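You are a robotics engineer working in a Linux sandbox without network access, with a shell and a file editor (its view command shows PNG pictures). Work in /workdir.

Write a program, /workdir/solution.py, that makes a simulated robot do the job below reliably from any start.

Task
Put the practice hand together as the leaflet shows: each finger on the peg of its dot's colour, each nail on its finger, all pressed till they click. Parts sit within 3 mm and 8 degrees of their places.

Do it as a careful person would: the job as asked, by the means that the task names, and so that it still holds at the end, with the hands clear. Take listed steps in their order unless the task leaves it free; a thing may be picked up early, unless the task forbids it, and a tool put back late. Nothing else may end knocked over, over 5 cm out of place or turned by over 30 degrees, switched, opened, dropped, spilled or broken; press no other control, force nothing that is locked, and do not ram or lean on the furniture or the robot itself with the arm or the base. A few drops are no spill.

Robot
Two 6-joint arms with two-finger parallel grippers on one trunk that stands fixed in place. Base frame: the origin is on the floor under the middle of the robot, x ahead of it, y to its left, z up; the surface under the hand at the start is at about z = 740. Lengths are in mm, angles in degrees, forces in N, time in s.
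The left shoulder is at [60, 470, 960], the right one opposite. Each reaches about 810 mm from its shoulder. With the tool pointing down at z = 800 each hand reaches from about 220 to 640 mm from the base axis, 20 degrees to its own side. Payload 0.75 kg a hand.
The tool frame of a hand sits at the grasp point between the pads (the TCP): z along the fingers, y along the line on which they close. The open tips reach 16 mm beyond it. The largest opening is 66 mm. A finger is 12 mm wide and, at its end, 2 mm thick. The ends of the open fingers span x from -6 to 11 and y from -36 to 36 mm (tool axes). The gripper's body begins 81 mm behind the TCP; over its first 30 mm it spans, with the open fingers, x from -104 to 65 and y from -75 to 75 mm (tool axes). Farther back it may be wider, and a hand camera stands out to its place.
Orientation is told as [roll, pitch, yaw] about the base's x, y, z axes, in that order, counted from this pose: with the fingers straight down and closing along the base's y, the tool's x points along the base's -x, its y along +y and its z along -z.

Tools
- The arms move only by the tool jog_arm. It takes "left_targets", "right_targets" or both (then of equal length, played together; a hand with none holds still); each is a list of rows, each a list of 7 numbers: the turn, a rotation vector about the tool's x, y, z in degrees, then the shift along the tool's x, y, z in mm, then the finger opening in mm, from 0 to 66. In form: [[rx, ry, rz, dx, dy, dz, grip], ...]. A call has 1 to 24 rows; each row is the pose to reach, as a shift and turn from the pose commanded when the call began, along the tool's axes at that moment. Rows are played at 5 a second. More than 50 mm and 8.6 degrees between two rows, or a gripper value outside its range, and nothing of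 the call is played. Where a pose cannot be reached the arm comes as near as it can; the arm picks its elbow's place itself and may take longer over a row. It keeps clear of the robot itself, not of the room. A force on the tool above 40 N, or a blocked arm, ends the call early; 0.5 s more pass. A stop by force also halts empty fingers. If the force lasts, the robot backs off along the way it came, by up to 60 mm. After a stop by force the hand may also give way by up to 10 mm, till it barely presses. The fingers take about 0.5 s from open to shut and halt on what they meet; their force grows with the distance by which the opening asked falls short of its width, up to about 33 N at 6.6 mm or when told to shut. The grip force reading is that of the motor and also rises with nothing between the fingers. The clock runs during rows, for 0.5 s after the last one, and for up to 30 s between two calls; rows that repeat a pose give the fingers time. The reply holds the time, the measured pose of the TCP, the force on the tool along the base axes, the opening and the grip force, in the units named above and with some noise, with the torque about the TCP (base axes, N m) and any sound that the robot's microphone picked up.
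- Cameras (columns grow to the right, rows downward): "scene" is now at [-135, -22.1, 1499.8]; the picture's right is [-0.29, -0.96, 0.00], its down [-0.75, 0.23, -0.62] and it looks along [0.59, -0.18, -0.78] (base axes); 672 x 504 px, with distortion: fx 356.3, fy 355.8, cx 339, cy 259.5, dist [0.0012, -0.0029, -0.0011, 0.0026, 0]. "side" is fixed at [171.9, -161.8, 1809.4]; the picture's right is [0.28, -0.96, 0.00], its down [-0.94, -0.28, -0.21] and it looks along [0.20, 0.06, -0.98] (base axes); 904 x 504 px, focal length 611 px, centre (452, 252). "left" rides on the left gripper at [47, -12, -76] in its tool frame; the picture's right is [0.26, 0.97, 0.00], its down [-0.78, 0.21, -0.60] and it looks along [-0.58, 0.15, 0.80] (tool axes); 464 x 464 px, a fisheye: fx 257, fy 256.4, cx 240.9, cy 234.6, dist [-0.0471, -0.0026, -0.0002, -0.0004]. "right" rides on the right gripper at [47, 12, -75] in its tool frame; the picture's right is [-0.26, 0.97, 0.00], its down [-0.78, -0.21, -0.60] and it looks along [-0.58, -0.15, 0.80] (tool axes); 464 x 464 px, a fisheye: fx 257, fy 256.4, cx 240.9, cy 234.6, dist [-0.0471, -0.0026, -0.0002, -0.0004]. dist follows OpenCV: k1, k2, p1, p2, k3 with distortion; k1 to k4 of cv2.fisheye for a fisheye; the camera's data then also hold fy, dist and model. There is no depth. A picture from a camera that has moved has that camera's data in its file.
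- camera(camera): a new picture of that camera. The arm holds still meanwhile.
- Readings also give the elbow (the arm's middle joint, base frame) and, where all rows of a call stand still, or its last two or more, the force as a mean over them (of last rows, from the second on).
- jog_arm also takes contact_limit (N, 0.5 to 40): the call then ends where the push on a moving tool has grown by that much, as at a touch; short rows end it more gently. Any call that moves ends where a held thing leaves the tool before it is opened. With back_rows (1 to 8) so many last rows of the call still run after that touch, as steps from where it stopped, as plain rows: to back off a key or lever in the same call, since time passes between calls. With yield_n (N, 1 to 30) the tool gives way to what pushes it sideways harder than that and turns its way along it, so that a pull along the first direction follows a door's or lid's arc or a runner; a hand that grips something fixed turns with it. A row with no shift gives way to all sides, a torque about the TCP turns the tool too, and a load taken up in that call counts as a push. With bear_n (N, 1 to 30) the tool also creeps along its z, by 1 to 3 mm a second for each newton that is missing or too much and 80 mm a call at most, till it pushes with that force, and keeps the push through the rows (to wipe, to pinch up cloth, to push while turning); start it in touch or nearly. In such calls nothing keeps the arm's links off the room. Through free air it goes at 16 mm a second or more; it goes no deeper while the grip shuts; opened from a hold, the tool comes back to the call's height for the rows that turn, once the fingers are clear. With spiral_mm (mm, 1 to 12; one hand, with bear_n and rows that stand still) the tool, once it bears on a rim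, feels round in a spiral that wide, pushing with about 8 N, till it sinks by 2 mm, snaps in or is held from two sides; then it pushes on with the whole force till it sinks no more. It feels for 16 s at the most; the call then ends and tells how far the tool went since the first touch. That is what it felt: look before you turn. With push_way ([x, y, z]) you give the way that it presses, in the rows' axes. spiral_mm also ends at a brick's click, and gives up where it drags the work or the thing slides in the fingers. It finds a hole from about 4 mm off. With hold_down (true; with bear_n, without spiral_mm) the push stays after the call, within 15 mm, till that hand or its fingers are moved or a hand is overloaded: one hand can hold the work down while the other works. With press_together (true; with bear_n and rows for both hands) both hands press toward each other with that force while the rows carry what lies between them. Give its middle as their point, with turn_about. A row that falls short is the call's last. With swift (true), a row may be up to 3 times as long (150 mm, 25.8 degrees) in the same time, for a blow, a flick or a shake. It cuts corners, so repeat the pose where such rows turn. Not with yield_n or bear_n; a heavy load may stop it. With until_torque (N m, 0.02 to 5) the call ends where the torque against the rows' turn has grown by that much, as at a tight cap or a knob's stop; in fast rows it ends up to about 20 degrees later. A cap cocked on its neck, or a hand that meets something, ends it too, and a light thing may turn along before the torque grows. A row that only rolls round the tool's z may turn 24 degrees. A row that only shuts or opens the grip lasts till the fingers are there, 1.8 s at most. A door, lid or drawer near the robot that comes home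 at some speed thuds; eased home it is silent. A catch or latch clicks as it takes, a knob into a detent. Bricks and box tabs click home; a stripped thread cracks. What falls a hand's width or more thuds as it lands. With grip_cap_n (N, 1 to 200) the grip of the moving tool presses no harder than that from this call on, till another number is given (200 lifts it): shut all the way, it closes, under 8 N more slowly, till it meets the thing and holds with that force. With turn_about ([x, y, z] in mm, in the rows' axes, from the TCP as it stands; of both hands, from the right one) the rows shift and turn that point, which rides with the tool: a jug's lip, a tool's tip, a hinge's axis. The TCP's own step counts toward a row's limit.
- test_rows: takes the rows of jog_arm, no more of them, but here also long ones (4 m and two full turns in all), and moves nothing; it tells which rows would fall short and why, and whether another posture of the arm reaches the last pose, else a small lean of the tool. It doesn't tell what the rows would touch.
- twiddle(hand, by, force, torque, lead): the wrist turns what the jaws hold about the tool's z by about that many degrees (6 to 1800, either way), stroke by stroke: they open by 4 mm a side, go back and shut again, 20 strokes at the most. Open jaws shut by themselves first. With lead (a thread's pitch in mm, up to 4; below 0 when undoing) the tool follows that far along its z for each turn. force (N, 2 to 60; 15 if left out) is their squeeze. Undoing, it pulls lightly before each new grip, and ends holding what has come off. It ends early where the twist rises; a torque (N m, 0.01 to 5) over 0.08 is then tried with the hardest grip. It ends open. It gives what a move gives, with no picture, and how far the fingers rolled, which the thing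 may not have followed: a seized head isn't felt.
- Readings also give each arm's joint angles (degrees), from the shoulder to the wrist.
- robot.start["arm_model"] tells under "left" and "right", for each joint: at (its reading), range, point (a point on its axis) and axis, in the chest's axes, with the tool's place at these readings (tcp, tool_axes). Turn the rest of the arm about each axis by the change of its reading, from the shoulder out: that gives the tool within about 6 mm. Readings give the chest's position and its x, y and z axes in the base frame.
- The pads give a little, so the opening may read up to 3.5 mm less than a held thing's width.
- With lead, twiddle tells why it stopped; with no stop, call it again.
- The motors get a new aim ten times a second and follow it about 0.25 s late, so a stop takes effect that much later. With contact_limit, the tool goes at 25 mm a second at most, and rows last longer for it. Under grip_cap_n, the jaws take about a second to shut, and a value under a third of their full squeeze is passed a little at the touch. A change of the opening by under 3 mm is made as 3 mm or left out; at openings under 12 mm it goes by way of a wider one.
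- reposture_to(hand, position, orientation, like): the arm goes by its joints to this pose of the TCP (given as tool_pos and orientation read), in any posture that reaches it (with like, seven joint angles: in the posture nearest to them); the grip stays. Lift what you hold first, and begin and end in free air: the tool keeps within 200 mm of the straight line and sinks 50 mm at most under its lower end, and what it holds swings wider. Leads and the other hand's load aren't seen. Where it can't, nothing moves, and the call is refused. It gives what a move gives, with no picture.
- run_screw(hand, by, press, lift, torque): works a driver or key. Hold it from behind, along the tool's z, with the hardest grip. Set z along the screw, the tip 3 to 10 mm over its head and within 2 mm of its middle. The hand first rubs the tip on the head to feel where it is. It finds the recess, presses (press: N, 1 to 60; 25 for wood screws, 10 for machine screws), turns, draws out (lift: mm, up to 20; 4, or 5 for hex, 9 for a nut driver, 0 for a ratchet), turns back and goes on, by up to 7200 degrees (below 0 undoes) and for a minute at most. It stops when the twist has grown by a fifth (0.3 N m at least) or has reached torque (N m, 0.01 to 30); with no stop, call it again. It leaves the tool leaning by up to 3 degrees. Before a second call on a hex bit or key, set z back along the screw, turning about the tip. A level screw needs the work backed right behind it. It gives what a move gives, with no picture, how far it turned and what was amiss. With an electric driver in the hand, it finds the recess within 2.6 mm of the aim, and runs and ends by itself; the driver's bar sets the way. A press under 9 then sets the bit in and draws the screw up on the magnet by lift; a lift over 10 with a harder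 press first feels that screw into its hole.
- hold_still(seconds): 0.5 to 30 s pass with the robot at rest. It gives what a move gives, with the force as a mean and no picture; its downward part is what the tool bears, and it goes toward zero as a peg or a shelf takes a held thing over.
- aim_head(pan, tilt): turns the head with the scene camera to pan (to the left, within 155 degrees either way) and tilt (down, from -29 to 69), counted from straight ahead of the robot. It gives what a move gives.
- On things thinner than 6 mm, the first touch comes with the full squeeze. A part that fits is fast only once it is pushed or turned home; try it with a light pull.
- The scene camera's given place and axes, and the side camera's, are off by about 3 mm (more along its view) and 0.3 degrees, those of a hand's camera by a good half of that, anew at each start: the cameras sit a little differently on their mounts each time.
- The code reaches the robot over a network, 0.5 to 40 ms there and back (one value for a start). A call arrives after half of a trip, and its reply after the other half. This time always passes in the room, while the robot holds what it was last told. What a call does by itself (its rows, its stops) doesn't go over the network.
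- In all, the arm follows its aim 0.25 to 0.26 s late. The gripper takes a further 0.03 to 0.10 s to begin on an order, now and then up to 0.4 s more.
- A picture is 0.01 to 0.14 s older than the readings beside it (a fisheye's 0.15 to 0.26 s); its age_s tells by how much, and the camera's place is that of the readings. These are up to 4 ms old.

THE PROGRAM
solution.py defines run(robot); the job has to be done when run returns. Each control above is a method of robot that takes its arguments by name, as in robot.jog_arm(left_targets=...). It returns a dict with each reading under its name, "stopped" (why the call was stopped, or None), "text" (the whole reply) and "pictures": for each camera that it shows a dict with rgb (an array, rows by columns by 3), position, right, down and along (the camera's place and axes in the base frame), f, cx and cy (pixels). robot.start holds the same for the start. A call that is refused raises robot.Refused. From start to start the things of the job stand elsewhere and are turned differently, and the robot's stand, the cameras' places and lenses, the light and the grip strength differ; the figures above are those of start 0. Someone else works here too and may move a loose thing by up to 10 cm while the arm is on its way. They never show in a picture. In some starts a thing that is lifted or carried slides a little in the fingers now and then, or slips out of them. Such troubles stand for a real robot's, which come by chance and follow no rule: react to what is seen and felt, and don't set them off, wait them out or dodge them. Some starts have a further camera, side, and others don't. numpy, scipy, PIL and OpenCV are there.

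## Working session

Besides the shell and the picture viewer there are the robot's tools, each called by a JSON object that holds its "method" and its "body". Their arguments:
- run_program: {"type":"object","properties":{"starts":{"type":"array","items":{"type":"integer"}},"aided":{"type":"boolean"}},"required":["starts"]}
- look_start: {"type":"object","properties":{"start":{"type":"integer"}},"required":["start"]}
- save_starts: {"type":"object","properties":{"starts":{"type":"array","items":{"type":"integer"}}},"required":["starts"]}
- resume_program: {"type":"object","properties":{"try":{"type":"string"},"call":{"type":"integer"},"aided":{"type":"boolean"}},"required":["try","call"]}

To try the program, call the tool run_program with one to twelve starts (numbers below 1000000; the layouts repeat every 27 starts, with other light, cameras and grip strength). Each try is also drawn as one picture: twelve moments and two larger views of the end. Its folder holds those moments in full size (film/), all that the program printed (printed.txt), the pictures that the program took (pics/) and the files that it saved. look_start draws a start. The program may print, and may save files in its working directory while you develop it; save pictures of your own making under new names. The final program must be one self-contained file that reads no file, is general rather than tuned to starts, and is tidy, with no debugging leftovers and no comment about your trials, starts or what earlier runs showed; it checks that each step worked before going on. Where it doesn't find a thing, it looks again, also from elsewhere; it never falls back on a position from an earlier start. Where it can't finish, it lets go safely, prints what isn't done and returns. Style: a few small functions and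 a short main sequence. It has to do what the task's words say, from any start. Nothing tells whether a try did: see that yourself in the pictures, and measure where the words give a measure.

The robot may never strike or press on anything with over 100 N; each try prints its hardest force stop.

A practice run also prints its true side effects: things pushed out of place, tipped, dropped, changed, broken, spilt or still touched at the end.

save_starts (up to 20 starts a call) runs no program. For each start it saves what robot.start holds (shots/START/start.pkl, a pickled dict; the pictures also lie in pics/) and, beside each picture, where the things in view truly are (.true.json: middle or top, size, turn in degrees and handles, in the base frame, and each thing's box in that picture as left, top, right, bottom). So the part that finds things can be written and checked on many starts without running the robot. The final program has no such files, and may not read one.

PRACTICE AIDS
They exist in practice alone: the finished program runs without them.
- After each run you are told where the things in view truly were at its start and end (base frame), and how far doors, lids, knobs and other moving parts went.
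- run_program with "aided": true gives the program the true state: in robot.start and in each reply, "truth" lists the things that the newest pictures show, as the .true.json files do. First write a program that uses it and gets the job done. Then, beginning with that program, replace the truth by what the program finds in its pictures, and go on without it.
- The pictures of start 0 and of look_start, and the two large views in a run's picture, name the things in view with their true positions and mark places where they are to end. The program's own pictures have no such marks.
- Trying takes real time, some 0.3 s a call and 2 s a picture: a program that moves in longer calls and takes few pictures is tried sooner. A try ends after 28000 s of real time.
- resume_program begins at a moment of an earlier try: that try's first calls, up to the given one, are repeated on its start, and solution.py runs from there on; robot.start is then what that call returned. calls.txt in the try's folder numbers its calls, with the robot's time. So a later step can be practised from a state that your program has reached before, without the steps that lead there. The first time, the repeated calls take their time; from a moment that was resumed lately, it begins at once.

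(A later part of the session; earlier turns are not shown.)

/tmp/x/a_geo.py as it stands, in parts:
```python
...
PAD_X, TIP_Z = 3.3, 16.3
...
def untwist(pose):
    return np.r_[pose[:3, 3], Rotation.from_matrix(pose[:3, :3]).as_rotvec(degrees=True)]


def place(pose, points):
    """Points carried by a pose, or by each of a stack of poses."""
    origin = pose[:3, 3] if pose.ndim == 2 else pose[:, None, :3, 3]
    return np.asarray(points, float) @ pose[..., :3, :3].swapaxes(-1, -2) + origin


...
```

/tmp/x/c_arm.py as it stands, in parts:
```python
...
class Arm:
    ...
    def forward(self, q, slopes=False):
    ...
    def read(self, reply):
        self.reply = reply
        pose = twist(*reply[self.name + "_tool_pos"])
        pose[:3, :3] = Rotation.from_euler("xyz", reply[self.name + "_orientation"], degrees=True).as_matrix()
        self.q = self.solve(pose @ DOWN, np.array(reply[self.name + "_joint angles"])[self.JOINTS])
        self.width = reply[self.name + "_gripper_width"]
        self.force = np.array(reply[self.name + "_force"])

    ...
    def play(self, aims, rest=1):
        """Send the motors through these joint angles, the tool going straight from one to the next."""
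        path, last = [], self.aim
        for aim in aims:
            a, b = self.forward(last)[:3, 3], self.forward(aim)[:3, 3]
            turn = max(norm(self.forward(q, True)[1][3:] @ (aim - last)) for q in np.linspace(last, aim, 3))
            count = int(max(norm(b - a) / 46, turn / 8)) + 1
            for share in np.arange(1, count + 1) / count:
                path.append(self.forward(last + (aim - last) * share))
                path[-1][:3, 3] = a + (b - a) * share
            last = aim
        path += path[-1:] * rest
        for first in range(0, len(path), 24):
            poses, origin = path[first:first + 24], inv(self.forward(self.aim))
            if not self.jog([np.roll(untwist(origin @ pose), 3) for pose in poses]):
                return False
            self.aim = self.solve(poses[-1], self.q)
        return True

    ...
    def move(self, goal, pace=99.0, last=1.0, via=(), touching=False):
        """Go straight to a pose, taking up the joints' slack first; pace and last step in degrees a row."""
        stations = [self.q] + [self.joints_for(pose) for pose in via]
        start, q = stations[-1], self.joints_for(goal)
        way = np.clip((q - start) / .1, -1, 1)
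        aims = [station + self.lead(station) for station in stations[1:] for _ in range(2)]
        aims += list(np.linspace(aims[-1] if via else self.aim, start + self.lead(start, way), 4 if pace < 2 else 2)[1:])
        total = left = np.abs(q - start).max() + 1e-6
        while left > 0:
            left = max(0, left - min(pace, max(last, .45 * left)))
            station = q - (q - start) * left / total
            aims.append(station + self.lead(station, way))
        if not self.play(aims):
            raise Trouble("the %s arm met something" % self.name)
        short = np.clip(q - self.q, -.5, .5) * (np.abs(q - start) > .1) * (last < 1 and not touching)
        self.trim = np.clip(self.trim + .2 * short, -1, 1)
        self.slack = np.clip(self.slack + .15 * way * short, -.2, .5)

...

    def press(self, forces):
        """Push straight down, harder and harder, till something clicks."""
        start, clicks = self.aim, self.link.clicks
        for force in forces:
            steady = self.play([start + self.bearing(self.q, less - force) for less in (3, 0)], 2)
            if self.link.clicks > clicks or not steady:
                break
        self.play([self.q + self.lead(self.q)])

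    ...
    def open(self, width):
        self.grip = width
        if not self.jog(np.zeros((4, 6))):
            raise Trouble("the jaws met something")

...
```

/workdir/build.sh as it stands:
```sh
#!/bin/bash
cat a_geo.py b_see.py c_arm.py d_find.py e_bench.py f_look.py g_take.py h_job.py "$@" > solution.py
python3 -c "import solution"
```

```bash
cd /workdir && for s in 2000 2003 2010 2007; do echo == $s; n=$(grep -n "do not get round" runs/046_start$s/log.txt | head -1 | cut -d: -f1); sed -n "$((n-13)),${n}p" runs/046_start$s/log.txt | grep -E ' mv |TROUBLE' | sed 's/^ *//' | cut -c1-260; done
```

```text
== 2000
mv take_from_holder r miss [ 0.83  3.52 -0.46] st 289 want [-6.36 -0.89  4.96] short [-0.09  0.02 -0.19 -1.4   0.53  1.33] trim [-0.01  0.53  0.31 -0.08  0.13  0.1 ] slack [ 0.17  0.34 -0.02  0.3   0.08  0.14]
mv take_from_holder r miss [-1.33  2.39 -1.96] st 287 want [-0.04  2.36  0.2 ] short [ 0.11 -0.24 -0.27 -1.35  0.37  1.01] trim [-0.01  0.48  0.26 -0.18  0.2   0.2 ] slack [ 0.17  0.3  -0.06  0.38  0.02  0.21]
mv creep r miss [-1.43  4.19 -1.38] st 286 want [0.12 1.37 0.02] short [-0.02 -0.29 -0.   -1.96 -0.22  1.83] trim [-0.01  0.42  0.26 -0.28  0.16  0.3 ] slack [ 0.17  0.26 -0.06  0.45  0.06  0.29]
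mv creep r miss [0.5  3.67 0.04] st 286 want [-0.02 -0.29 -0.  ] short [ 0.02 -0.05  0.09 -1.89 -0.11  1.71] trim [-0.01  0.42  0.26 -0.38  0.14  0.4 ] slack [ 0.17  0.27 -0.06  0.5   0.07  0.36]
mv creep r miss [1.24 2.09 0.04] st 286 want [ 0.02 -0.05  0.09] short [-0.05 -0.03  0.07 -0.97  0.16  0.66] trim [-0.01  0.42  0.26 -0.48  0.17  0.5 ] slack [ 0.17  0.27 -0.06  0.5   0.05  0.44]
mv creep r miss [ 0.87  2.59 -0.14] st 286 want [-0.05 -0.03  0.07] short [-0.03  0.03 -0.11 -1.26  0.39  1.13] trim [-0.01  0.42  0.26 -0.58  0.25  0.6 ] slack [ 0.17  0.27 -0.06  0.5   0.11  0.5 ]
mv creep r miss [ 0.1   1.58 -0.17] st 286 want [-0.03  0.03 -0.11] short [ 0.05 -0.   -0.06 -0.92  0.12  0.52] trim [-0.01  0.42  0.25 -0.68  0.27  0.7 ] slack [ 0.17  0.27 -0.05  0.5   0.13  0.5 ]
mv creep r miss [0.54 2.5  0.04] st 286 want [ 0.05 -0.   -0.06] short [-0.02  0.04 -0.07 -1.22  0.19  0.8 ] trim [-0.01  0.42  0.25 -0.78  0.31  0.8 ] slack [ 0.17  0.27 -0.05  0.5   0.15  0.5 ]
mv creep r miss [0.54 2.5  0.04] st 286 want [-0.02  0.04 -0.07] short [-0.02  0.04 -0.07 -1.22  0.19  0.8 ] trim [-0.01  0.42  0.25 -0.88  0.35  0.9 ] slack [ 0.17  0.27 -0.05  0.5   0.18  0.5 ]
TROUBLE the jaws do not get round it call 559
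== 2003
mv take_from_holder r miss [-1.52  4.41 -1.69] st 422 want [ 4.76 -2.1   5.82] short [ 0.14 -0.08 -0.29 -1.65 -0.12  1.23] trim [ 0.08  0.68  0.52  0.54  0.01 -0.37] slack [0.16 0.17 0.12 0.5  0.14 0.41]
mv take_from_holder r miss [-0.39  5.86 -1.65] st 421 want [ 0.1   1.42 -0.  ] short [-0.09 -0.18 -0.1  -1.73 -0.21  1.16] trim [ 0.06  0.65  0.52  0.44 -0.03 -0.27] slack [0.15 0.14 0.12 0.5  0.17 0.48]
mv creep r miss [-1.63  3.17 -1.34] st 420 want [-0.09  0.95  0.08] short [ 0.11 -0.04 -0.29 -1.21 -0.07  0.5 ] trim [ 0.06  0.64  0.52  0.34 -0.04 -0.17] slack [0.15 0.14 0.12 0.5  0.18 0.5 ]
mv creep r miss [ 1.    4.54 -0.39] st 420 want [ 0.11 -0.04 -0.29] short [-0.14  0.   -0.11 -1.33  0.12  0.63] trim [ 0.03  0.64  0.5   0.24 -0.04 -0.07] slack [0.13 0.14 0.13 0.5  0.18 0.5 ]
mv creep r miss [ 0.8   2.79 -0.19] st 420 want [-0.14  0.   -0.11] short [ 0.01  0.03 -0.11 -1.08  0.17  0.6 ] trim [ 0.03  0.64  0.47  0.14 -0.01  0.03] slack [0.13 0.14 0.15 0.5  0.21 0.5 ]
mv creep r miss [-0.1   3.32 -0.06] st 420 want [ 0.01  0.03 -0.11] short [-0.    0.   -0.02 -1.13 -0.24  0.43] trim [ 0.03  0.64  0.47  0.04 -0.06  0.12] slack [0.13 0.14 0.15 0.5  0.17 0.5 ]
mv creep r miss [1.43 3.52 0.1 ] st 420 want [-0.    0.   -0.02] short [-0.05  0.04 -0.06 -1.24  0.17  0.26] trim [ 0.03  0.64  0.47 -0.06 -0.02  0.17] slack [0.13 0.14 0.15 0.5  0.15 0.5 ]
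mv creep r miss [1.43 3.18 0.1 ] st 420 want [-0.05  0.04 -0.06] short [-0.05  0.05 -0.07 -1.12  0.21  0.27] trim [ 0.03  0.64  0.47 -0.16  0.02  0.22] slack [0.13 0.14 0.15 0.5  0.18 0.5 ]
mv creep r miss [ 1.41  2.39 -0.2 ] st 420 want [-0.05  0.05 -0.07] short [-0.07 -0.02 -0.02 -0.8   0.22  0.03] trim [ 0.03  0.64  0.47 -0.26  0.06  0.23] slack [0.13 0.14 0.15 0.5  0.21 0.5 ]
TROUBLE the jaws do not get round it call 782
== 2010
mv take_from_holder r miss [-1.07  4.16 -4.44] st 243 want [-18.88   0.82   2.34] short [-0.22 -0.91 -0.24 -1.2   0.53  1.29] trim [-0.05  0.43  0.34 -0.59  0.36  0.45] slack [0.21 0.12 0.12 0.45 0.22 0.24]
mv take_from_holder r miss [-1.3   3.28 -3.67] st 241 want [-0.12  1.86  0.23] short [ 0.06 -0.71 -0.29 -1.46  0.57  1.72] trim [-0.04  0.33  0.28 -0.69  0.46  0.55] slack [0.2  0.04 0.07 0.5  0.15 0.32]
mv creep r miss [ 0.23  4.56 -2.58] st 240 want [ 0.06  1.25 -0.05] short [-0.21 -0.64  0.02 -1.91  0.08  1.76] trim [-0.04  0.23  0.28 -0.79  0.47  0.65] slack [ 0.2  -0.03  0.07  0.5   0.14  0.39]
mv creep r miss [ 0.35  3.51 -2.39] st 240 want [-0.21 -0.64  0.02] short [-0.16 -0.61  0.05 -1.52  0.13  1.16] trim [-0.07  0.13  0.28 -0.89  0.47  0.75] slack [0.22 0.04 0.07 0.5  0.14 0.47]
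mv creep r miss [-0.78  2.99 -2.39] st 240 want [-0.16 -0.61  0.05] short [-0.03 -0.55 -0.05 -1.3   0.08  0.8 ] trim [-0.07  0.03  0.28 -0.99  0.49  0.85] slack [0.23 0.12 0.07 0.5  0.15 0.5 ]
mv creep r miss [-0.01  3.   -1.19] st 240 want [-0.03 -0.55 -0.05] short [-0.01 -0.27 -0.03 -1.53 -0.02  0.93] trim [-0.07 -0.02  0.28 -1.    0.49  0.95] slack [0.23 0.16 0.07 0.5  0.15 0.5 ]
mv creep r miss [ 1.48  2.75 -0.48] st 240 want [-0.01 -0.27 -0.03] short [-0.16 -0.1  -0.03 -1.38  0.21  0.64] trim [-0.07 -0.04  0.28 -1.    0.49  1.  ] slack [0.23 0.17 0.07 0.5  0.15 0.5 ]
mv creep r miss [ 1.28  1.21 -0.49] st 240 want [-0.16 -0.1  -0.03] short [ 0.02 -0.15  0.05 -0.96  0.19  0.25] trim [-0.07 -0.07  0.28 -1.    0.53  1.  ] slack [0.23 0.2  0.07 0.5  0.18 0.5 ]
mv creep r miss [ 0.81  3.06 -0.29] st 240 want [ 0.02 -0.15  0.05] short [-0.26 -0.06 -0.02 -1.14 -0.03  0.43] trim [-0.07 -0.08  0.28 -1.    0.52  1.  ] slack [0.23 0.2  0.07 0.5  0.17 0.5 ]
TROUBLE the jaws do not get round it call 692
== 2007
mv pick_up r miss [4.47 4.02 8.97] st 558 want [0.12 2.93 0.26] short [-0.01  0.81  0.2   0.64  0.45 -0.33] trim [ 0.02  0.14  0.12  0.23  0.28 -0.05] slack [0.15 0.17 0.03 0.25 0.04 0.09]
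mv creep r miss [2.89 4.33 8.12] st 558 want [-0.01  2.53  0.36] short [-0.01  0.85 -0.05  0.2   0.6  -0.12] trim [ 0.02  0.24  0.12  0.27  0.38 -0.08] slack [ 0.15  0.25  0.02  0.28 -0.04  0.11]
mv creep r miss [4.17 3.93 6.72] st 558 want [-0.01  0.85 -0.05] short [0.15 0.59 0.2  0.14 0.55 0.07] trim [ 0.02  0.34  0.12  0.3   0.48 -0.06] slack [0.15 0.32 0.02 0.3  0.04 0.1 ]
mv creep r miss [2.65 2.82 3.61] st 558 want [0.15 0.59 0.2 ] short [ 0.01  0.37 -0.    0.27  0.62 -0.03] trim [ 0.02  0.41  0.11  0.35  0.58 -0.06] slack [0.15 0.38 0.02 0.34 0.11 0.1 ]
mv creep r miss [1.63 0.55 2.3 ] st 558 want [ 0.01  0.37 -0.  ] short [ 0.04  0.17  0.12  0.23 -0.04 -0.48] trim [ 0.02  0.44  0.11  0.4   0.57 -0.06] slack [0.15 0.4  0.02 0.37 0.11 0.1 ]
mv creep r miss [1.98 1.1  2.  ] st 558 want [0.04 0.17 0.12] short [ 0.03  0.19  0.03  0.28  0.26 -0.51] trim [ 0.02  0.48  0.12  0.46  0.57 -0.16] slack [0.15 0.43 0.02 0.42 0.11 0.18]
mv creep r miss [1.81 1.45 1.01] st 558 want [0.03 0.19 0.03] short [ 0.04 -0.24  0.69  0.17 -0.26 -0.05] trim [ 0.02  0.44  0.12  0.49  0.52 -0.17] slack [0.15 0.4  0.02 0.44 0.07 0.18]
mv creep r miss [2.48 4.   8.53] st 558 want [ 0.04 -0.24  0.69] short [ 0.06  0.72  0.31 -0.06  0.06 -0.04] trim [ 0.02  0.54  0.18  0.48  0.53 -0.17] slack [0.15 0.32 0.07 0.43 0.06 0.18]
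TROUBLE the jaws do not get round it call 131
```

```bash
cd /workdir && python3 - <<'EOF'
s=open('c_arm.py').read()
old=s[s.index('        short = np.clip(q - self.q, -.5, .5)'):s.index('    def press(self')]
new='''        if last < 1 and not touching:
            self.learn(np.clip(q - self.q, -1.5, 1.5) * (np.abs(q - start) > .1), way)

    def learn(self, short, way):
        """Adjust the motors' lead to how far the joints fell short; the more briskly, the farther that is."""
        fine, most = short.clip(-.5, .5), np.array([1, 1.3, 1, 3, 2, 3])
        self.trim = np.clip(self.trim + .2 * fine + .6 * (short - fine), -most, most)
        self.slack = np.clip(self.slack + .15 * way * fine, -.2, .5)

    def creep(self, goal, within=.5):
        """Move slowly, again and again, till the jaws' tips are where they should be; how far off they stay."""
        for allowance in (1, 1, 1, 1, 1.5, 2, 2, 2.5, 2.5, 3, 3, 3, None):
            miss = norm((place(self.pose, (0, 0, TIP_Z)) - place(goal, (0, 0, TIP_Z))) * (1, 1, .6))
            if not allowance or miss < within * allowance and norm(untwist(inv(goal) @ self.pose)[3:]) < 1:
                return miss
            self.move(goal, .6, .12)

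'''
s=s.replace(old,new)
s=s.replace('''        for first in range(0, len(path), 24):
            poses, origin = path[first:first + 24], inv(self.forward(self.aim))''','''        for k in range(0, len(path), 24):
            poses, origin = path[k:k + 24], inv(self.forward(self.aim))''')
open('c_arm.py','w').write(s)
EOF
./build.sh dev.py
```

```text
(no output)
```

{"method": "run_program", "body": {"starts": [2000,2003,2007,2010,2012,2013,2014,2015,2016,2017,2018,2019]}}

```text
start 2000: the program ran to its end; ended at 1221 s after 653 calls; force stops 0; side effects: none; picture: runs/047_start2000/film.png
truly, at the start (base frame, mm): practice thumb middle [639.0, 135.0, 748.0], turned 174.0 degrees; red false nail middle [336.0, -493.0, 768.0], turned -66.0 degrees; practice index finger middle [320.0, 290.0, 748.0], turned 127.0 degrees; pink false nail middle [401.0, -394.0, 768.0], turned -104.0 degrees; practice middle finger middle [327.0, 123.0, 748.0], turned 9.0 degrees; white false nail middle [356.0, -460.0, 768.0], turned -120.0 degrees; practice ring finger middle [506.0, 89.0, 748.0], turned -137.0 degrees; purple false nail middle [312.0, -526.0, 768.0], turned -136.0 degrees; practice little finger middle [408.0, 95.0, 748.0], turned -68.0 degrees; teal false nail middle [380.0, -426.0, 768.0], turned -152.0 degrees; practice hand base middle [470.0, -150.0, 766.0], turned -90.0 degrees
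truly, at the end (base frame, mm): practice thumb middle [486.0, -70.0, 762.0], turned -91.0 degrees; red false nail middle [472.0, -48.0, 764.0], turned -90.0 degrees; practice index finger middle [419.0, -114.0, 762.0], turned -90.0 degrees; pink false nail middle [387.0, -102.0, 764.0], turned -90.0 degrees; practice middle finger middle [406.0, -147.0, 762.0], turned -88.0 degrees; white false nail middle [365.0, -146.0, 764.0], turned -88.0 degrees; practice ring finger middle [412.0, -180.0, 762.0], turned -90.0 degrees; purple false nail middle [376.0, -188.0, 764.0], turned -91.0 degrees; practice little finger middle [430.0, -208.0, 762.0], turned -90.0 degrees; teal false nail middle [405.0, -222.0, 764.0], turned -90.0 degrees; nail holder middle [362.0, -462.0, 755.0], turned -124.0 degrees
all ten parts are in place and have clicked

start 2003: the program ran to its end; ended at 1179 s after 645 calls; force stops 0; side effects: none; picture: runs/047_start2003/film.png
truly, at the start (base frame, mm): practice thumb middle [621.0, -66.0, 748.0], turned -143.0 degrees; red false nail middle [474.0, -668.0, 768.0], turned -23.0 degrees; practice index finger middle [337.0, 158.0, 748.0], turned 89.0 degrees; pink false nail middle [454.0, -551.0, 768.0], turned -61.0 degrees; practice middle finger middle [516.0, -98.0, 748.0], turned 58.0 degrees; white false nail middle [466.0, -630.0, 768.0], turned -77.0 degrees; practice ring finger middle [378.0, 27.0, 748.0], turned -77.0 degrees; purple false nail middle [479.0, -708.0, 768.0], turned -93.0 degrees; practice little finger middle [295.0, -124.0, 748.0], turned 64.0 degrees; teal false nail middle [460.0, -590.0, 768.0], turned -109.0 degrees; practice hand base middle [470.0, -300.0, 766.0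], turned -90.0 degrees
truly, at the end (base frame, mm): practice thumb middle [486.0, -220.0, 762.0], turned -90.0 degrees; red false nail middle [472.0, -198.0, 764.0], turned -90.0 degrees; practice index finger middle [419.0, -264.0, 762.0], turned -90.0 degrees; pink false nail middle [387.0, -252.0, 764.0], turned -92.0 degrees; practice middle finger middle [406.0, -296.0, 762.0], turned -90.0 degrees; white false nail middle [366.0, -293.0, 764.0], turned -90.0 degrees; practice ring finger middle [412.0, -329.0, 762.0], turned -90.0 degrees; purple false nail middle [376.0, -337.0, 764.0], turned -90.0 degrees; practice little finger middle [431.0, -358.0, 762.0], turned -90.0 degrees; teal false nail middle [405.0, -371.0, 764.0], turned -91.0 degrees; nail holder middle [473.0, -629.0, 755.0], turned -81.0 degrees
thumb: it is not where it was
pink: it slipped out of the jaws
all ten parts are in place and have clicked

start 2007: the program ran to its end; ended at 1219 s after 639 calls; force stops 0; side effects: none; picture: runs/047_start2007/film.png
truly, at the start (base frame, mm): practice thumb middle [467.0, 107.0, 748.0], turned 164.0 degrees; red false nail middle [340.0, -485.0, 768.0], turned -33.0 degrees; practice index finger middle [357.0, 312.0, 748.0], turned 7.0 degrees; pink false nail middle [342.0, -366.0, 768.0], turned -71.0 degrees; practice middle finger middle [291.0, 109.0, 748.0], turned 21.0 degrees; white false nail middle [339.0, -446.0, 768.0], turned -87.0 degrees; practice ring finger middle [254.0, 248.0, 748.0], turned 171.0 degrees; purple false nail middle [338.0, -525.0, 768.0], turned -103.0 degrees; practice little finger middle [378.0, 64.0, 748.0], turned 149.0 degrees; teal false nail middle [341.0,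 -405.0, 768.0], turned -119.0 degrees; practice hand base middle [420.0, -150.0, 766.0], turned -90.0 degrees
truly, at the end (base frame, mm): practice thumb middle [436.0, -70.0, 762.0], turned -90.0 degrees; red false nail middle [422.0, -47.0, 764.0], turned -90.0 degrees; practice index finger middle [369.0, -114.0, 762.0], turned -89.0 degrees; pink false nail middle [337.0, -103.0, 764.0], turned -89.0 degrees; practice middle finger middle [356.0, -146.0, 762.0], turned -90.0 degrees; white false nail middle [316.0, -143.0, 764.0], turned -91.0 degrees; practice ring finger middle [362.0, -179.0, 762.0], turned -90.0 degrees; purple false nail middle [326.0, -186.0, 764.0], turned -91.0 degrees; practice little finger middle [381.0, -207.0, 762.0], turned -90.0 degrees; teal false nail middle [355.0, -221.0, 764.0], turned -90.0 degrees; nail holder middle [345.0, -445.0, 755.0], turned -92.0 degrees
all ten parts are in place and have clicked

start 2010: the program ran to its end; ended at 1104 s after 591 calls; force stops 0; side effects: none; picture: runs/047_start2010/film.png
truly, at the start (base frame, mm): practice thumb middle [473.0, 64.0, 748.0], turned 128.0 degrees; red false nail middle [286.0, -533.0, 768.0], turned -54.0 degrees; practice index finger middle [344.0, 223.0, 748.0], turned -86.0 degrees; pink false nail middle [330.0, -422.0, 768.0], turned -92.0 degrees; practice middle finger middle [238.0, 16.0, 748.0], turned -49.0 degrees; white false nail middle [300.0, -496.0, 768.0], turned -108.0 degrees; practice ring finger middle [238.0, 124.0, 748.0], turned -83.0 degrees; purple false nail middle [270.0, -569.0, 768.0], turned -124.0 degrees; practice little finger middle [348.0, 46.0, 748.0], turned 99.0 degrees; teal false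 nail middle [316.0, -458.0, 768.0], turned -140.0 degrees; practice hand base middle [420.0, -200.0, 766.0], turned -90.0 degrees
truly, at the end (base frame, mm): practice thumb middle [436.0, -120.0, 762.0], turned -90.0 degrees; red false nail middle [423.0, -97.0, 764.0], turned -91.0 degrees; practice index finger middle [369.0, -163.0, 762.0], turned -90.0 degrees; pink false nail middle [337.0, -152.0, 764.0], turned -91.0 degrees; practice middle finger middle [356.0, -196.0, 762.0], turned -90.0 degrees; white false nail middle [316.0, -193.0, 764.0], turned -90.0 degrees; practice ring finger middle [362.0, -229.0, 762.0], turned -90.0 degrees; purple false nail middle [326.0, -236.0, 764.0], turned -90.0 degrees; practice little finger middle [381.0, -258.0, 762.0], turned -90.0 degrees; teal false nail middle [355.0, -271.0, 764.0], turned -92.0 degrees; nail holder middle [304.0, -496.0, 755.0], turned -113.0 degrees
all ten parts are in place and have clicked

start 2012: the program ran to its end; ended at 1079 s after 606 calls; force stops 0; side effects: none; picture: runs/047_start2012/film.png
truly, at the start (base frame, mm): practice thumb middle [319.0, 147.0, 748.0], turned -127.0 degrees; red false nail middle [604.0, -588.0, 768.0], turned -4.0 degrees; practice index finger middle [510.0, 158.0, 748.0], turned -20.0 degrees; pink false nail middle [548.0, -483.0, 768.0], turned -42.0 degrees; practice middle finger middle [516.0, -26.0, 748.0], turned 149.0 degrees; white false nail middle [584.0, -554.0, 768.0], turned -58.0 degrees; practice ring finger middle [360.0, 41.0, 748.0], turned 110.0 degrees; purple false nail middle [621.0, -624.0, 768.0], turned -74.0 degrees; practice little finger middle [330.0, -176.0, 748.0], turned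 -49.0 degrees; teal false nail middle [566.0, -517.0, 768.0], turned -90.0 degrees; practice hand base middle [520.0, -250.0, 766.0], turned -90.0 degrees
truly, at the end (base frame, mm): practice thumb middle [536.0, -170.0, 762.0], turned -89.0 degrees; red false nail middle [522.0, -148.0, 764.0], turned -89.0 degrees; practice index finger middle [469.0, -214.0, 762.0], turned -90.0 degrees; pink false nail middle [437.0, -202.0, 764.0], turned -90.0 degrees; practice middle finger middle [456.0, -246.0, 762.0], turned -90.0 degrees; white false nail middle [416.0, -243.0, 764.0], turned -92.0 degrees; practice ring finger middle [462.0, -279.0, 762.0], turned -90.0 degrees; purple false nail middle [426.0, -286.0, 764.0], turned -91.0 degrees; practice little finger middle [481.0, -308.0, 762.0], turned -90.0 degrees; teal false nail middle [455.0, -321.0, 764.0], turned -90.0 degrees
all ten parts are in place and have clicked

start 2013: the program ran to its end; ended at 1188 s after 647 calls; force stops 0; side effects: none; picture: runs/047_start2013/film.png
truly, at the start (base frame, mm): practice thumb middle [371.0, 166.0, 748.0], turned -36.0 degrees; red false nail middle [461.0, -514.0, 768.0], turned -9.0 degrees; practice index finger middle [334.0, 51.0, 748.0], turned -88.0 degrees; pink false nail middle [413.0, -405.0, 768.0], turned -47.0 degrees; practice middle finger middle [465.0, 29.0, 748.0], turned 80.0 degrees; white false nail middle [444.0, -478.0, 768.0], turned -63.0 degrees; practice ring finger middle [226.0, -25.0, 748.0], turned 154.0 degrees; purple false nail middle [476.0, -551.0, 768.0], turned -79.0 degrees; practice little finger middle [482.0, 142.0, 748.0], turned -165.0 degrees; teal false nail middle [429.0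, -441.0, 768.0], turned -95.0 degrees; practice hand base middle [420.0, -200.0, 766.0], turned -90.0 degrees
truly, at the end (base frame, mm): practice thumb middle [436.0, -120.0, 762.0], turned -92.0 degrees; red false nail middle [423.0, -97.0, 764.0], turned -90.0 degrees; practice index finger middle [369.0, -163.0, 762.0], turned -90.0 degrees; pink false nail middle [337.0, -152.0, 764.0], turned -91.0 degrees; practice middle finger middle [356.0, -196.0, 762.0], turned -90.0 degrees; white false nail middle [316.0, -193.0, 764.0], turned -91.0 degrees; practice ring finger middle [362.0, -229.0, 762.0], turned -91.0 degrees; purple false nail middle [326.0, -236.0, 764.0], turned -91.0 degrees; practice little finger middle [380.0, -257.0, 762.0], turned -91.0 degrees; teal false nail middle [355.0, -270.0, 764.0], turned -92.0 degrees; nail holder middle [449.0, -476.0, 755.0], turned -67.0 degrees
middle: it slipped out of the jaws
all ten parts are in place and have clicked

start 2014: the program ran to its end; ended at 1081 s after 605 calls; force stops 0; side effects: none; picture: runs/047_start2014/film.png
truly, at the start (base frame, mm): practice thumb middle [242.0, -46.0, 748.0], turned 169.0 degrees; red false nail middle [353.0, -596.0, 768.0], turned -33.0 degrees; practice index finger middle [357.0, 206.0, 748.0], turned -2.0 degrees; pink false nail middle [354.0, -477.0, 768.0], turned -71.0 degrees; practice middle finger middle [500.0, 70.0, 748.0], turned -163.0 degrees; white false nail middle [352.0, -557.0, 768.0], turned -87.0 degrees; practice ring finger middle [349.0, 57.0, 748.0], turned -112.0 degrees; purple false nail middle [352.0, -636.0, 768.0], turned -103.0 degrees; practice little finger middle [395.0, -62.0,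 748.0], turned -41.0 degrees; teal false nail middle [354.0, -516.0, 768.0], turned -119.0 degrees; practice hand base middle [420.0, -300.0, 766.0], turned -90.0 degrees; practice hand leaflet middle [734.0, -294.0, 873.0], turned -77.0 degrees; nail holder middle [358.0, -557.0, 755.0], turned -91.0 degrees
truly, at the end (base frame, mm): practice thumb middle [436.0, -220.0, 762.0], turned -90.0 degrees; red false nail middle [422.0, -198.0, 764.0], turned -90.0 degrees; practice index finger middle [369.0, -263.0, 762.0], turned -90.0 degrees; pink false nail middle [337.0, -252.0, 764.0], turned -90.0 degrees; practice middle finger middle [356.0, -296.0, 762.0], turned -90.0 degrees; white false nail middle [316.0, -292.0, 764.0], turned -93.0 degrees; practice ring finger middle [362.0, -329.0, 762.0], turned -90.0 degrees; purple false nail middle [326.0, -336.0, 764.0], turned -89.0 degrees; practice little finger middle [381.0, -358.0, 762.0], turned -89.0 degrees; teal false nail middle [355.0, -371.0, 764.0], turned -91.0 degrees; nail holder middle [360.0, -556.0, 755.0], turned -91.0 degrees
all ten parts are in place and have clicked

start 2015: the program ran to its end; ended at 1134 s after 612 calls; force stops 0; side effects: none; picture: runs/047_start2015/film.png
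truly, at the start (base frame, mm): practice thumb middle [548.0, 8.0, 748.0], turned 58.0 degrees; red false nail middle [376.0, -525.0, 768.0], turned -54.0 degrees; practice index finger middle [479.0, 134.0, 748.0], turned -68.0 degrees; pink false nail middle [421.0, -415.0, 768.0], turned -92.0 degrees; practice middle finger middle [323.0, -17.0, 748.0], turned -59.0 degrees; white false nail middle [390.0, -489.0, 768.0], turned -108.0 degrees; practice ring finger middle [335.0, 111.0, 748.0], turned 110.0 degrees; purple false nail middle [360.0, -562.0, 768.0], turned -124.0 degrees; practice little finger middle [389.0, 242.0, 748.0], turned 120.0 degrees; teal false nail middle [406.0, -451.0, 768.0], turned -140.0 degrees; practice hand base middle [470.0, -200.0, 766.0], turned -90.0 degrees; practice hand leaflet middle [726.0, -102.0, 873.0], turned -95.0 degrees; nail holder middle [395.0, -491.0, 755.0], turned -112.0 degrees
truly, at the end (base frame, mm): practice thumb middle [486.0, -120.0, 762.0], turned -92.0 degrees; red false nail middle [473.0, -97.0, 764.0], turned -90.0 degrees; practice index finger middle [419.0, -163.0, 762.0], turned -90.0 degrees; pink false nail middle [388.0, -151.0, 764.0], turned -91.0 degrees; practice middle finger middle [406.0, -196.0, 762.0], turned -90.0 degrees; white false nail middle [366.0, -193.0, 764.0], turned -91.0 degrees; practice ring finger middle [412.0, -229.0, 762.0], turned -90.0 degrees; purple false nail middle [377.0, -237.0, 764.0], turned -89.0 degrees; practice little finger middle [431.0, -258.0, 762.0], turned -90.0 degrees; teal false nail middle [405.0, -271.0, 764.0], turned -91.0 degrees; nail holder middle [394.0, -490.0, 755.0], turned -112.0 degrees
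all ten parts are in place and have clicked

start 2016: the program ran to its end; ended at 971 s after 542 calls; force stops 0; side effects: none; picture: runs/047_start2016/film.png
truly, at the start (base frame, mm): practice thumb middle [479.0, 6.0, 748.0], turned -87.0 degrees; red false nail middle [278.0, -632.0, 768.0], turned -40.0 degrees; practice index finger middle [380.0, 39.0, 748.0], turned 147.0 degrees; pink false nail middle [293.0, -514.0, 768.0], turned -78.0 degrees; practice middle finger middle [436.0, -100.0, 748.0], turned -173.0 degrees; white false nail middle [282.0, -593.0, 768.0], turned -94.0 degrees; practice ring finger middle [251.0, 18.0, 748.0], turned -4.0 degrees; purple false nail middle [272.0, -672.0, 768.0], turned -110.0 degrees; practice little finger middle [363.0, -108.0, 748.0], turned -22.0 degrees; teal false nail middle [288.0, -553.0, 768.0], turned -126.0 degrees; practice hand base middle [420.0, -300.0, 766.0], turned -90.0 degrees; practice hand leaflet middle [706.0, -184.0, 873.0], turned -95.0 degrees; nail holder middle [287.0, -594.0, 755.0], turned -98.0 degrees
truly, at the end (base frame, mm): practice thumb middle [436.0, -220.0, 762.0], turned -90.0 degrees; red false nail middle [422.0, -198.0, 764.0], turned -90.0 degrees; practice index finger middle [369.0, -264.0, 762.0], turned -90.0 degrees; pink false nail middle [337.0, -252.0, 764.0], turned -90.0 degrees; practice middle finger middle [356.0, -296.0, 762.0], turned -90.0 degrees; white false nail middle [316.0, -292.0, 764.0], turned -92.0 degrees; practice ring finger middle [362.0, -329.0, 762.0], turned -90.0 degrees; purple false nail middle [326.0, -336.0, 764.0], turned -93.0 degrees; practice little finger middle [381.0, -358.0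, 762.0], turned -90.0 degrees; teal false nail middle [355.0, -371.0, 764.0], turned -90.0 degrees; nail holder middle [288.0, -591.0, 755.0], turned -98.0 degrees
all ten parts are in place and have clicked

start 2017: the program ran to its end; ended at 1172 s after 628 calls; force stops 0; side effects: none; picture: runs/047_start2017/film.png
truly, at the start (base frame, mm): practice thumb middle [472.0, 159.0, 748.0], turned 173.0 degrees; red false nail middle [338.0, -531.0, 768.0], turned -7.0 degrees; practice index finger middle [380.0, 279.0, 748.0], turned 109.0 degrees; pink false nail middle [288.0, -423.0, 768.0], turned -45.0 degrees; practice middle finger middle [323.0, 110.0, 748.0], turned -169.0 degrees; white false nail middle [320.0, -496.0, 768.0], turned -61.0 degrees; practice ring finger middle [275.0, 244.0, 748.0], turned 174.0 degrees; purple false nail middle [354.0, -568.0, 768.0], turned -77.0 degrees; practice little finger middle [408.0, 60.0, 748.0], turned 97.0 degrees; teal false nail middle [304.0, -459.0, 768.0], turned -93.0 degrees; practice hand base middle [420.0, -200.0, 766.0], turned -90.0 degrees; practice hand leaflet middle [750.0, -218.0, 873.0], turned -81.0 degrees
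truly, at the end (base frame, mm): practice thumb middle [436.0, -120.0, 762.0], turned -90.0 degrees; red false nail middle [422.0, -97.0, 764.0], turned -90.0 degrees; practice index finger middle [369.0, -164.0, 762.0], turned -89.0 degrees; pink false nail middle [337.0, -153.0, 764.0], turned -89.0 degrees; practice middle finger middle [356.0, -196.0, 762.0], turned -90.0 degrees; white false nail middle [316.0, -192.0, 764.0], turned -94.0 degrees; practice ring finger middle [362.0, -229.0, 762.0], turned -90.0 degrees; purple false nail middle [326.0, -236.0, 764.0], turned -91.0 degrees; practice little finger middle [381.0, -258.0, 762.0], turned -90.0 degrees; teal false nail middle [355.0, -271.0, 764.0], turned -90.0 degrees; nail holder middle [325.0, -494.0, 755.0], turned -67.0 degrees
little: it slipped out of the jaws
all ten parts are in place and have clicked

start 2018: the program ran to its end; ended at 1074 s after 575 calls; force stops 0; side effects: none; picture: runs/047_start2018/film.png
truly, at the start (base frame, mm): practice thumb middle [460.0, -86.0, 748.0], turned 177.0 degrees; red false nail middle [340.0, -659.0, 768.0], turned -21.0 degrees; practice index finger middle [449.0, 27.0, 748.0], turned 85.0 degrees; pink false nail middle [317.0, -542.0, 768.0], turned -59.0 degrees; practice middle finger middle [366.0, -156.0, 748.0], turned 98.0 degrees; white false nail middle [332.0, -621.0, 768.0], turned -75.0 degrees; practice ring finger middle [283.0, -78.0, 748.0], turned 69.0 degrees; purple false nail middle [347.0, -699.0, 768.0], turned -91.0 degrees; practice little finger middle [229.0, 83.0, 748.0], turned -130.0 degrees; teal false nail middle [325.0, -581.0, 768.0], turned -107.0 degrees; practice hand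 base middle [420.0, -350.0, 766.0], turned -90.0 degrees; practice hand leaflet middle [703.0, -367.0, 873.0], turned -77.0 degrees; nail holder middle [337.0, -620.0, 755.0], turned -79.0 degrees
truly, at the end (base frame, mm): practice thumb middle [436.0, -270.0, 762.0], turned -90.0 degrees; red false nail middle [423.0, -247.0, 764.0], turned -90.0 degrees; practice index finger middle [369.0, -313.0, 762.0], turned -90.0 degrees; pink false nail middle [337.0, -302.0, 764.0], turned -90.0 degrees; practice middle finger middle [356.0, -346.0, 762.0], turned -90.0 degrees; white false nail middle [316.0, -343.0, 764.0], turned -91.0 degrees; practice ring finger middle [362.0, -379.0, 762.0], turned -90.0 degrees; purple false nail middle [326.0, -387.0, 764.0], turned -91.0 degrees; practice little finger middle [381.0, -408.0, 762.0], turned -90.0 degrees; teal false nail middle [355.0, -421.0, 764.0], turned -91.0 degrees; nail holder middle [339.0, -621.0, 755.0], turned -79.0 degrees
index: it is not where it was
all ten parts are in place and have clicked

start 2019: the program ran to its end; ended at 1192 s after 649 calls; force stops 0; side effects: none; picture: runs/047_start2019/film.png
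truly, at the start (base frame, mm): practice thumb middle [394.0, 53.0, 748.0], turned 93.0 degrees; red false nail middle [490.0, -493.0, 768.0], turned -6.0 degrees; practice index finger middle [523.0, 39.0, 748.0], turned -24.0 degrees; pink false nail middle [438.0, -387.0, 768.0], turned -44.0 degrees; practice middle finger middle [247.0, 11.0, 748.0], turned -168.0 degrees; white false nail middle [472.0, -459.0, 768.0], turned -60.0 degrees; practice ring finger middle [257.0, 291.0, 748.0], turned 6.0 degrees; purple false nail middle [507.0, -530.0, 768.0], turned -76.0 degrees; practice little finger middle [338.0, 228.0, 748.0], turned 98.0 degrees; teal false nail middle [455.0, -422.0, 768.0], turned -92.0 degrees; practice hand base middle [420.0, -150.0, 766.0], turned -90.0 degrees
truly, at the end (base frame, mm): practice thumb middle [436.0, -70.0, 762.0], turned -88.0 degrees; red false nail middle [421.0, -48.0, 764.0], turned -91.0 degrees; practice index finger middle [369.0, -114.0, 762.0], turned -90.0 degrees; pink false nail middle [337.0, -102.0, 764.0], turned -90.0 degrees; practice middle finger middle [356.0, -146.0, 762.0], turned -89.0 degrees; white false nail middle [316.0, -143.0, 764.0], turned -92.0 degrees; practice ring finger middle [362.0, -179.0, 762.0], turned -90.0 degrees; purple false nail middle [326.0, -186.0, 764.0], turned -93.0 degrees; practice little finger middle [381.0, -208.0, 762.0], turned -90.0 degrees; teal false nail middle [355.0, -221.0, 764.0], turned -91.0 degrees
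all ten parts are in place and have clicked
```

```bash
cd /workdir && grep -nE "^assemble|find_play|-> |press_home|let_go|snap|feel" runs/047_start2000/log.txt | awk '/assemble middle/{p=1} /assemble ring/{p=0} /assemble white/{p=1} /assemble pink/{p=0} p' | cut -c1-170; python3 - <<'EOF'
from PIL import Image
im=Image.open('/workdir/runs/047_start2000/film.png'); print(im.size)
EOF
```

```text
228:assemble middle call 158 clock 287.6 real 324
316:let_go right call 219 clock 417.6 real 461
317:         mv let_go r miss [-0.88  0.33 -0.41] st 489 want [ 0.   -2.19 -0.32] short [-0.07 -0.15  0.19 -0.07 -0.33  0.02] trim [ 0.02 -0.02 -0.15  0.04  0.26  0.09] s
318:press_home middle call 221 clock 421.8 real 465
320:         mv press_home r miss [ 0.17 -0.59 -0.32] st 498 want [0.15 0.41 0.05] short [-0.06 -0.05  0.03  0.33 -0.07 -0.3 ] trim [ 0.05 -0.02 -0.16 -0.01  0.25  0.15] 
321:       225 ['press', 'press_home'] [439.4, -151.6, 786.5] F [-3.3, -3.7, 12.6] w 0.0 
322:       226 ['press', 'press_home'] [439.6, -152.0, 785.6] F [-2.4, -2.3, 17.5] w 0.0 ['heard: snap']
323:       227 ['press', 'press_home'] [439.4, -151.8, 785.5] F [1.8, 1.1, 2.9] w 0.0 
330:   [48] find_play other 0.99 n152 [ 0.1   0.16 -0.03 -0.01 -0.   -0.3 ]
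331:   -> True clicks 3 of 3 []
555:assemble white call 380 clock 717.0 real 783
575:   [80] find_play other 0.98 n51 [-0.13  0.1  -0.   -0.   -0.    0.16]
580:   [81] find_play other 0.95 n57 [-0.09  0.03  0.   -0.   -0.    0.04]
586:   [82] find_play other 0.88 n58 [-0.01 -0.02  0.01 -0.    0.   -0.05]
594:   [83] find_play other 0.86 n59 [-0.    0.    0.01 -0.    0.   -0.01]
598:       406 ['feel', 'lower_into_place'] [371.8, -143.9, 786.3] F [-1.6, -1.6, 2.5] w 14.8 ['the right tool went since the first touch: [-3.8, 2.1, 0.1]', 'stopped in 
601:   [84] find_play other 0.87 n82 [ 0.03  0.01  0.   -0.   -0.   -0.05]
613:   [85] find_play other 0.86 n58 [ 0.05  0.05  0.01 -0.    0.    0.07]
616:       418 ['feel', 'lower_into_place'] [375.9, -149.8, 780.4] F [-0.6, -0.1, 4.4] w 14.8 ['the right tool went since the first touch: [-2.9, -5.3, -5.9]', 'heard: po
619:   [86] find_play other 0.82 n57 [-0.07  0.04 -0.01 -0.   -0.    2.18]
621:let_go right call 419 clock 800.1 real 888
622:       420 ['open', 'let_go'] [375.9, -149.4, 780.8] F [0.7, 0.0, -0.4] w 22.8 ['heard: snap']
623:         mv let_go r miss [2.   2.75 6.84] st 468 want [ 0.   -2.26 -0.38] short [-0.01  0.69  0.32 -0.16 -0.23  0.24] trim [ 0.07  0.72  0.03 -0.13  0.25  0.15] slac
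624:press_home white call 421 clock 804.3 real 892
629:         mv press_home r miss [-0.64 -0.81  0.16] st 453 want [0.01 0.43 0.02] short [ 0.   -0.01  0.05  0.02 -0.36  0.08] trim [ 0.08  0.77  0.19 -0.09  0.15  0.13] 
630:       428 ['press', 'press_home'] [375.1, -149.1, 785.7] F [-1.7, -2.6, 15.1] w 0.0 
631:       429 ['press', 'press_home'] [375.2, -149.1, 785.7] F [-4.1, -4.7, 20.6] w 0.0 
632:       430 ['press', 'press_home'] [375.3, -149.2, 785.6] F [-1.5, -2.3, 27.4] w 0.0 
633:       431 ['press', 'press_home'] [375.2, -149.6, 784.4] F [-1.7, -3.0, 30.3] w 0.0 ['heard: snap']
634:       432 ['press', 'press_home'] [375.9, -148.5, 785.6] F [-1.5, -1.2, -0.4] w 0.0 
640:   [87] find_play other 0.86 n66 [-0.1   0.01 -0.01 -0.   -0.    0.09]
642:   -> True clicks 6 of 6 []
(1280, 1000)
```

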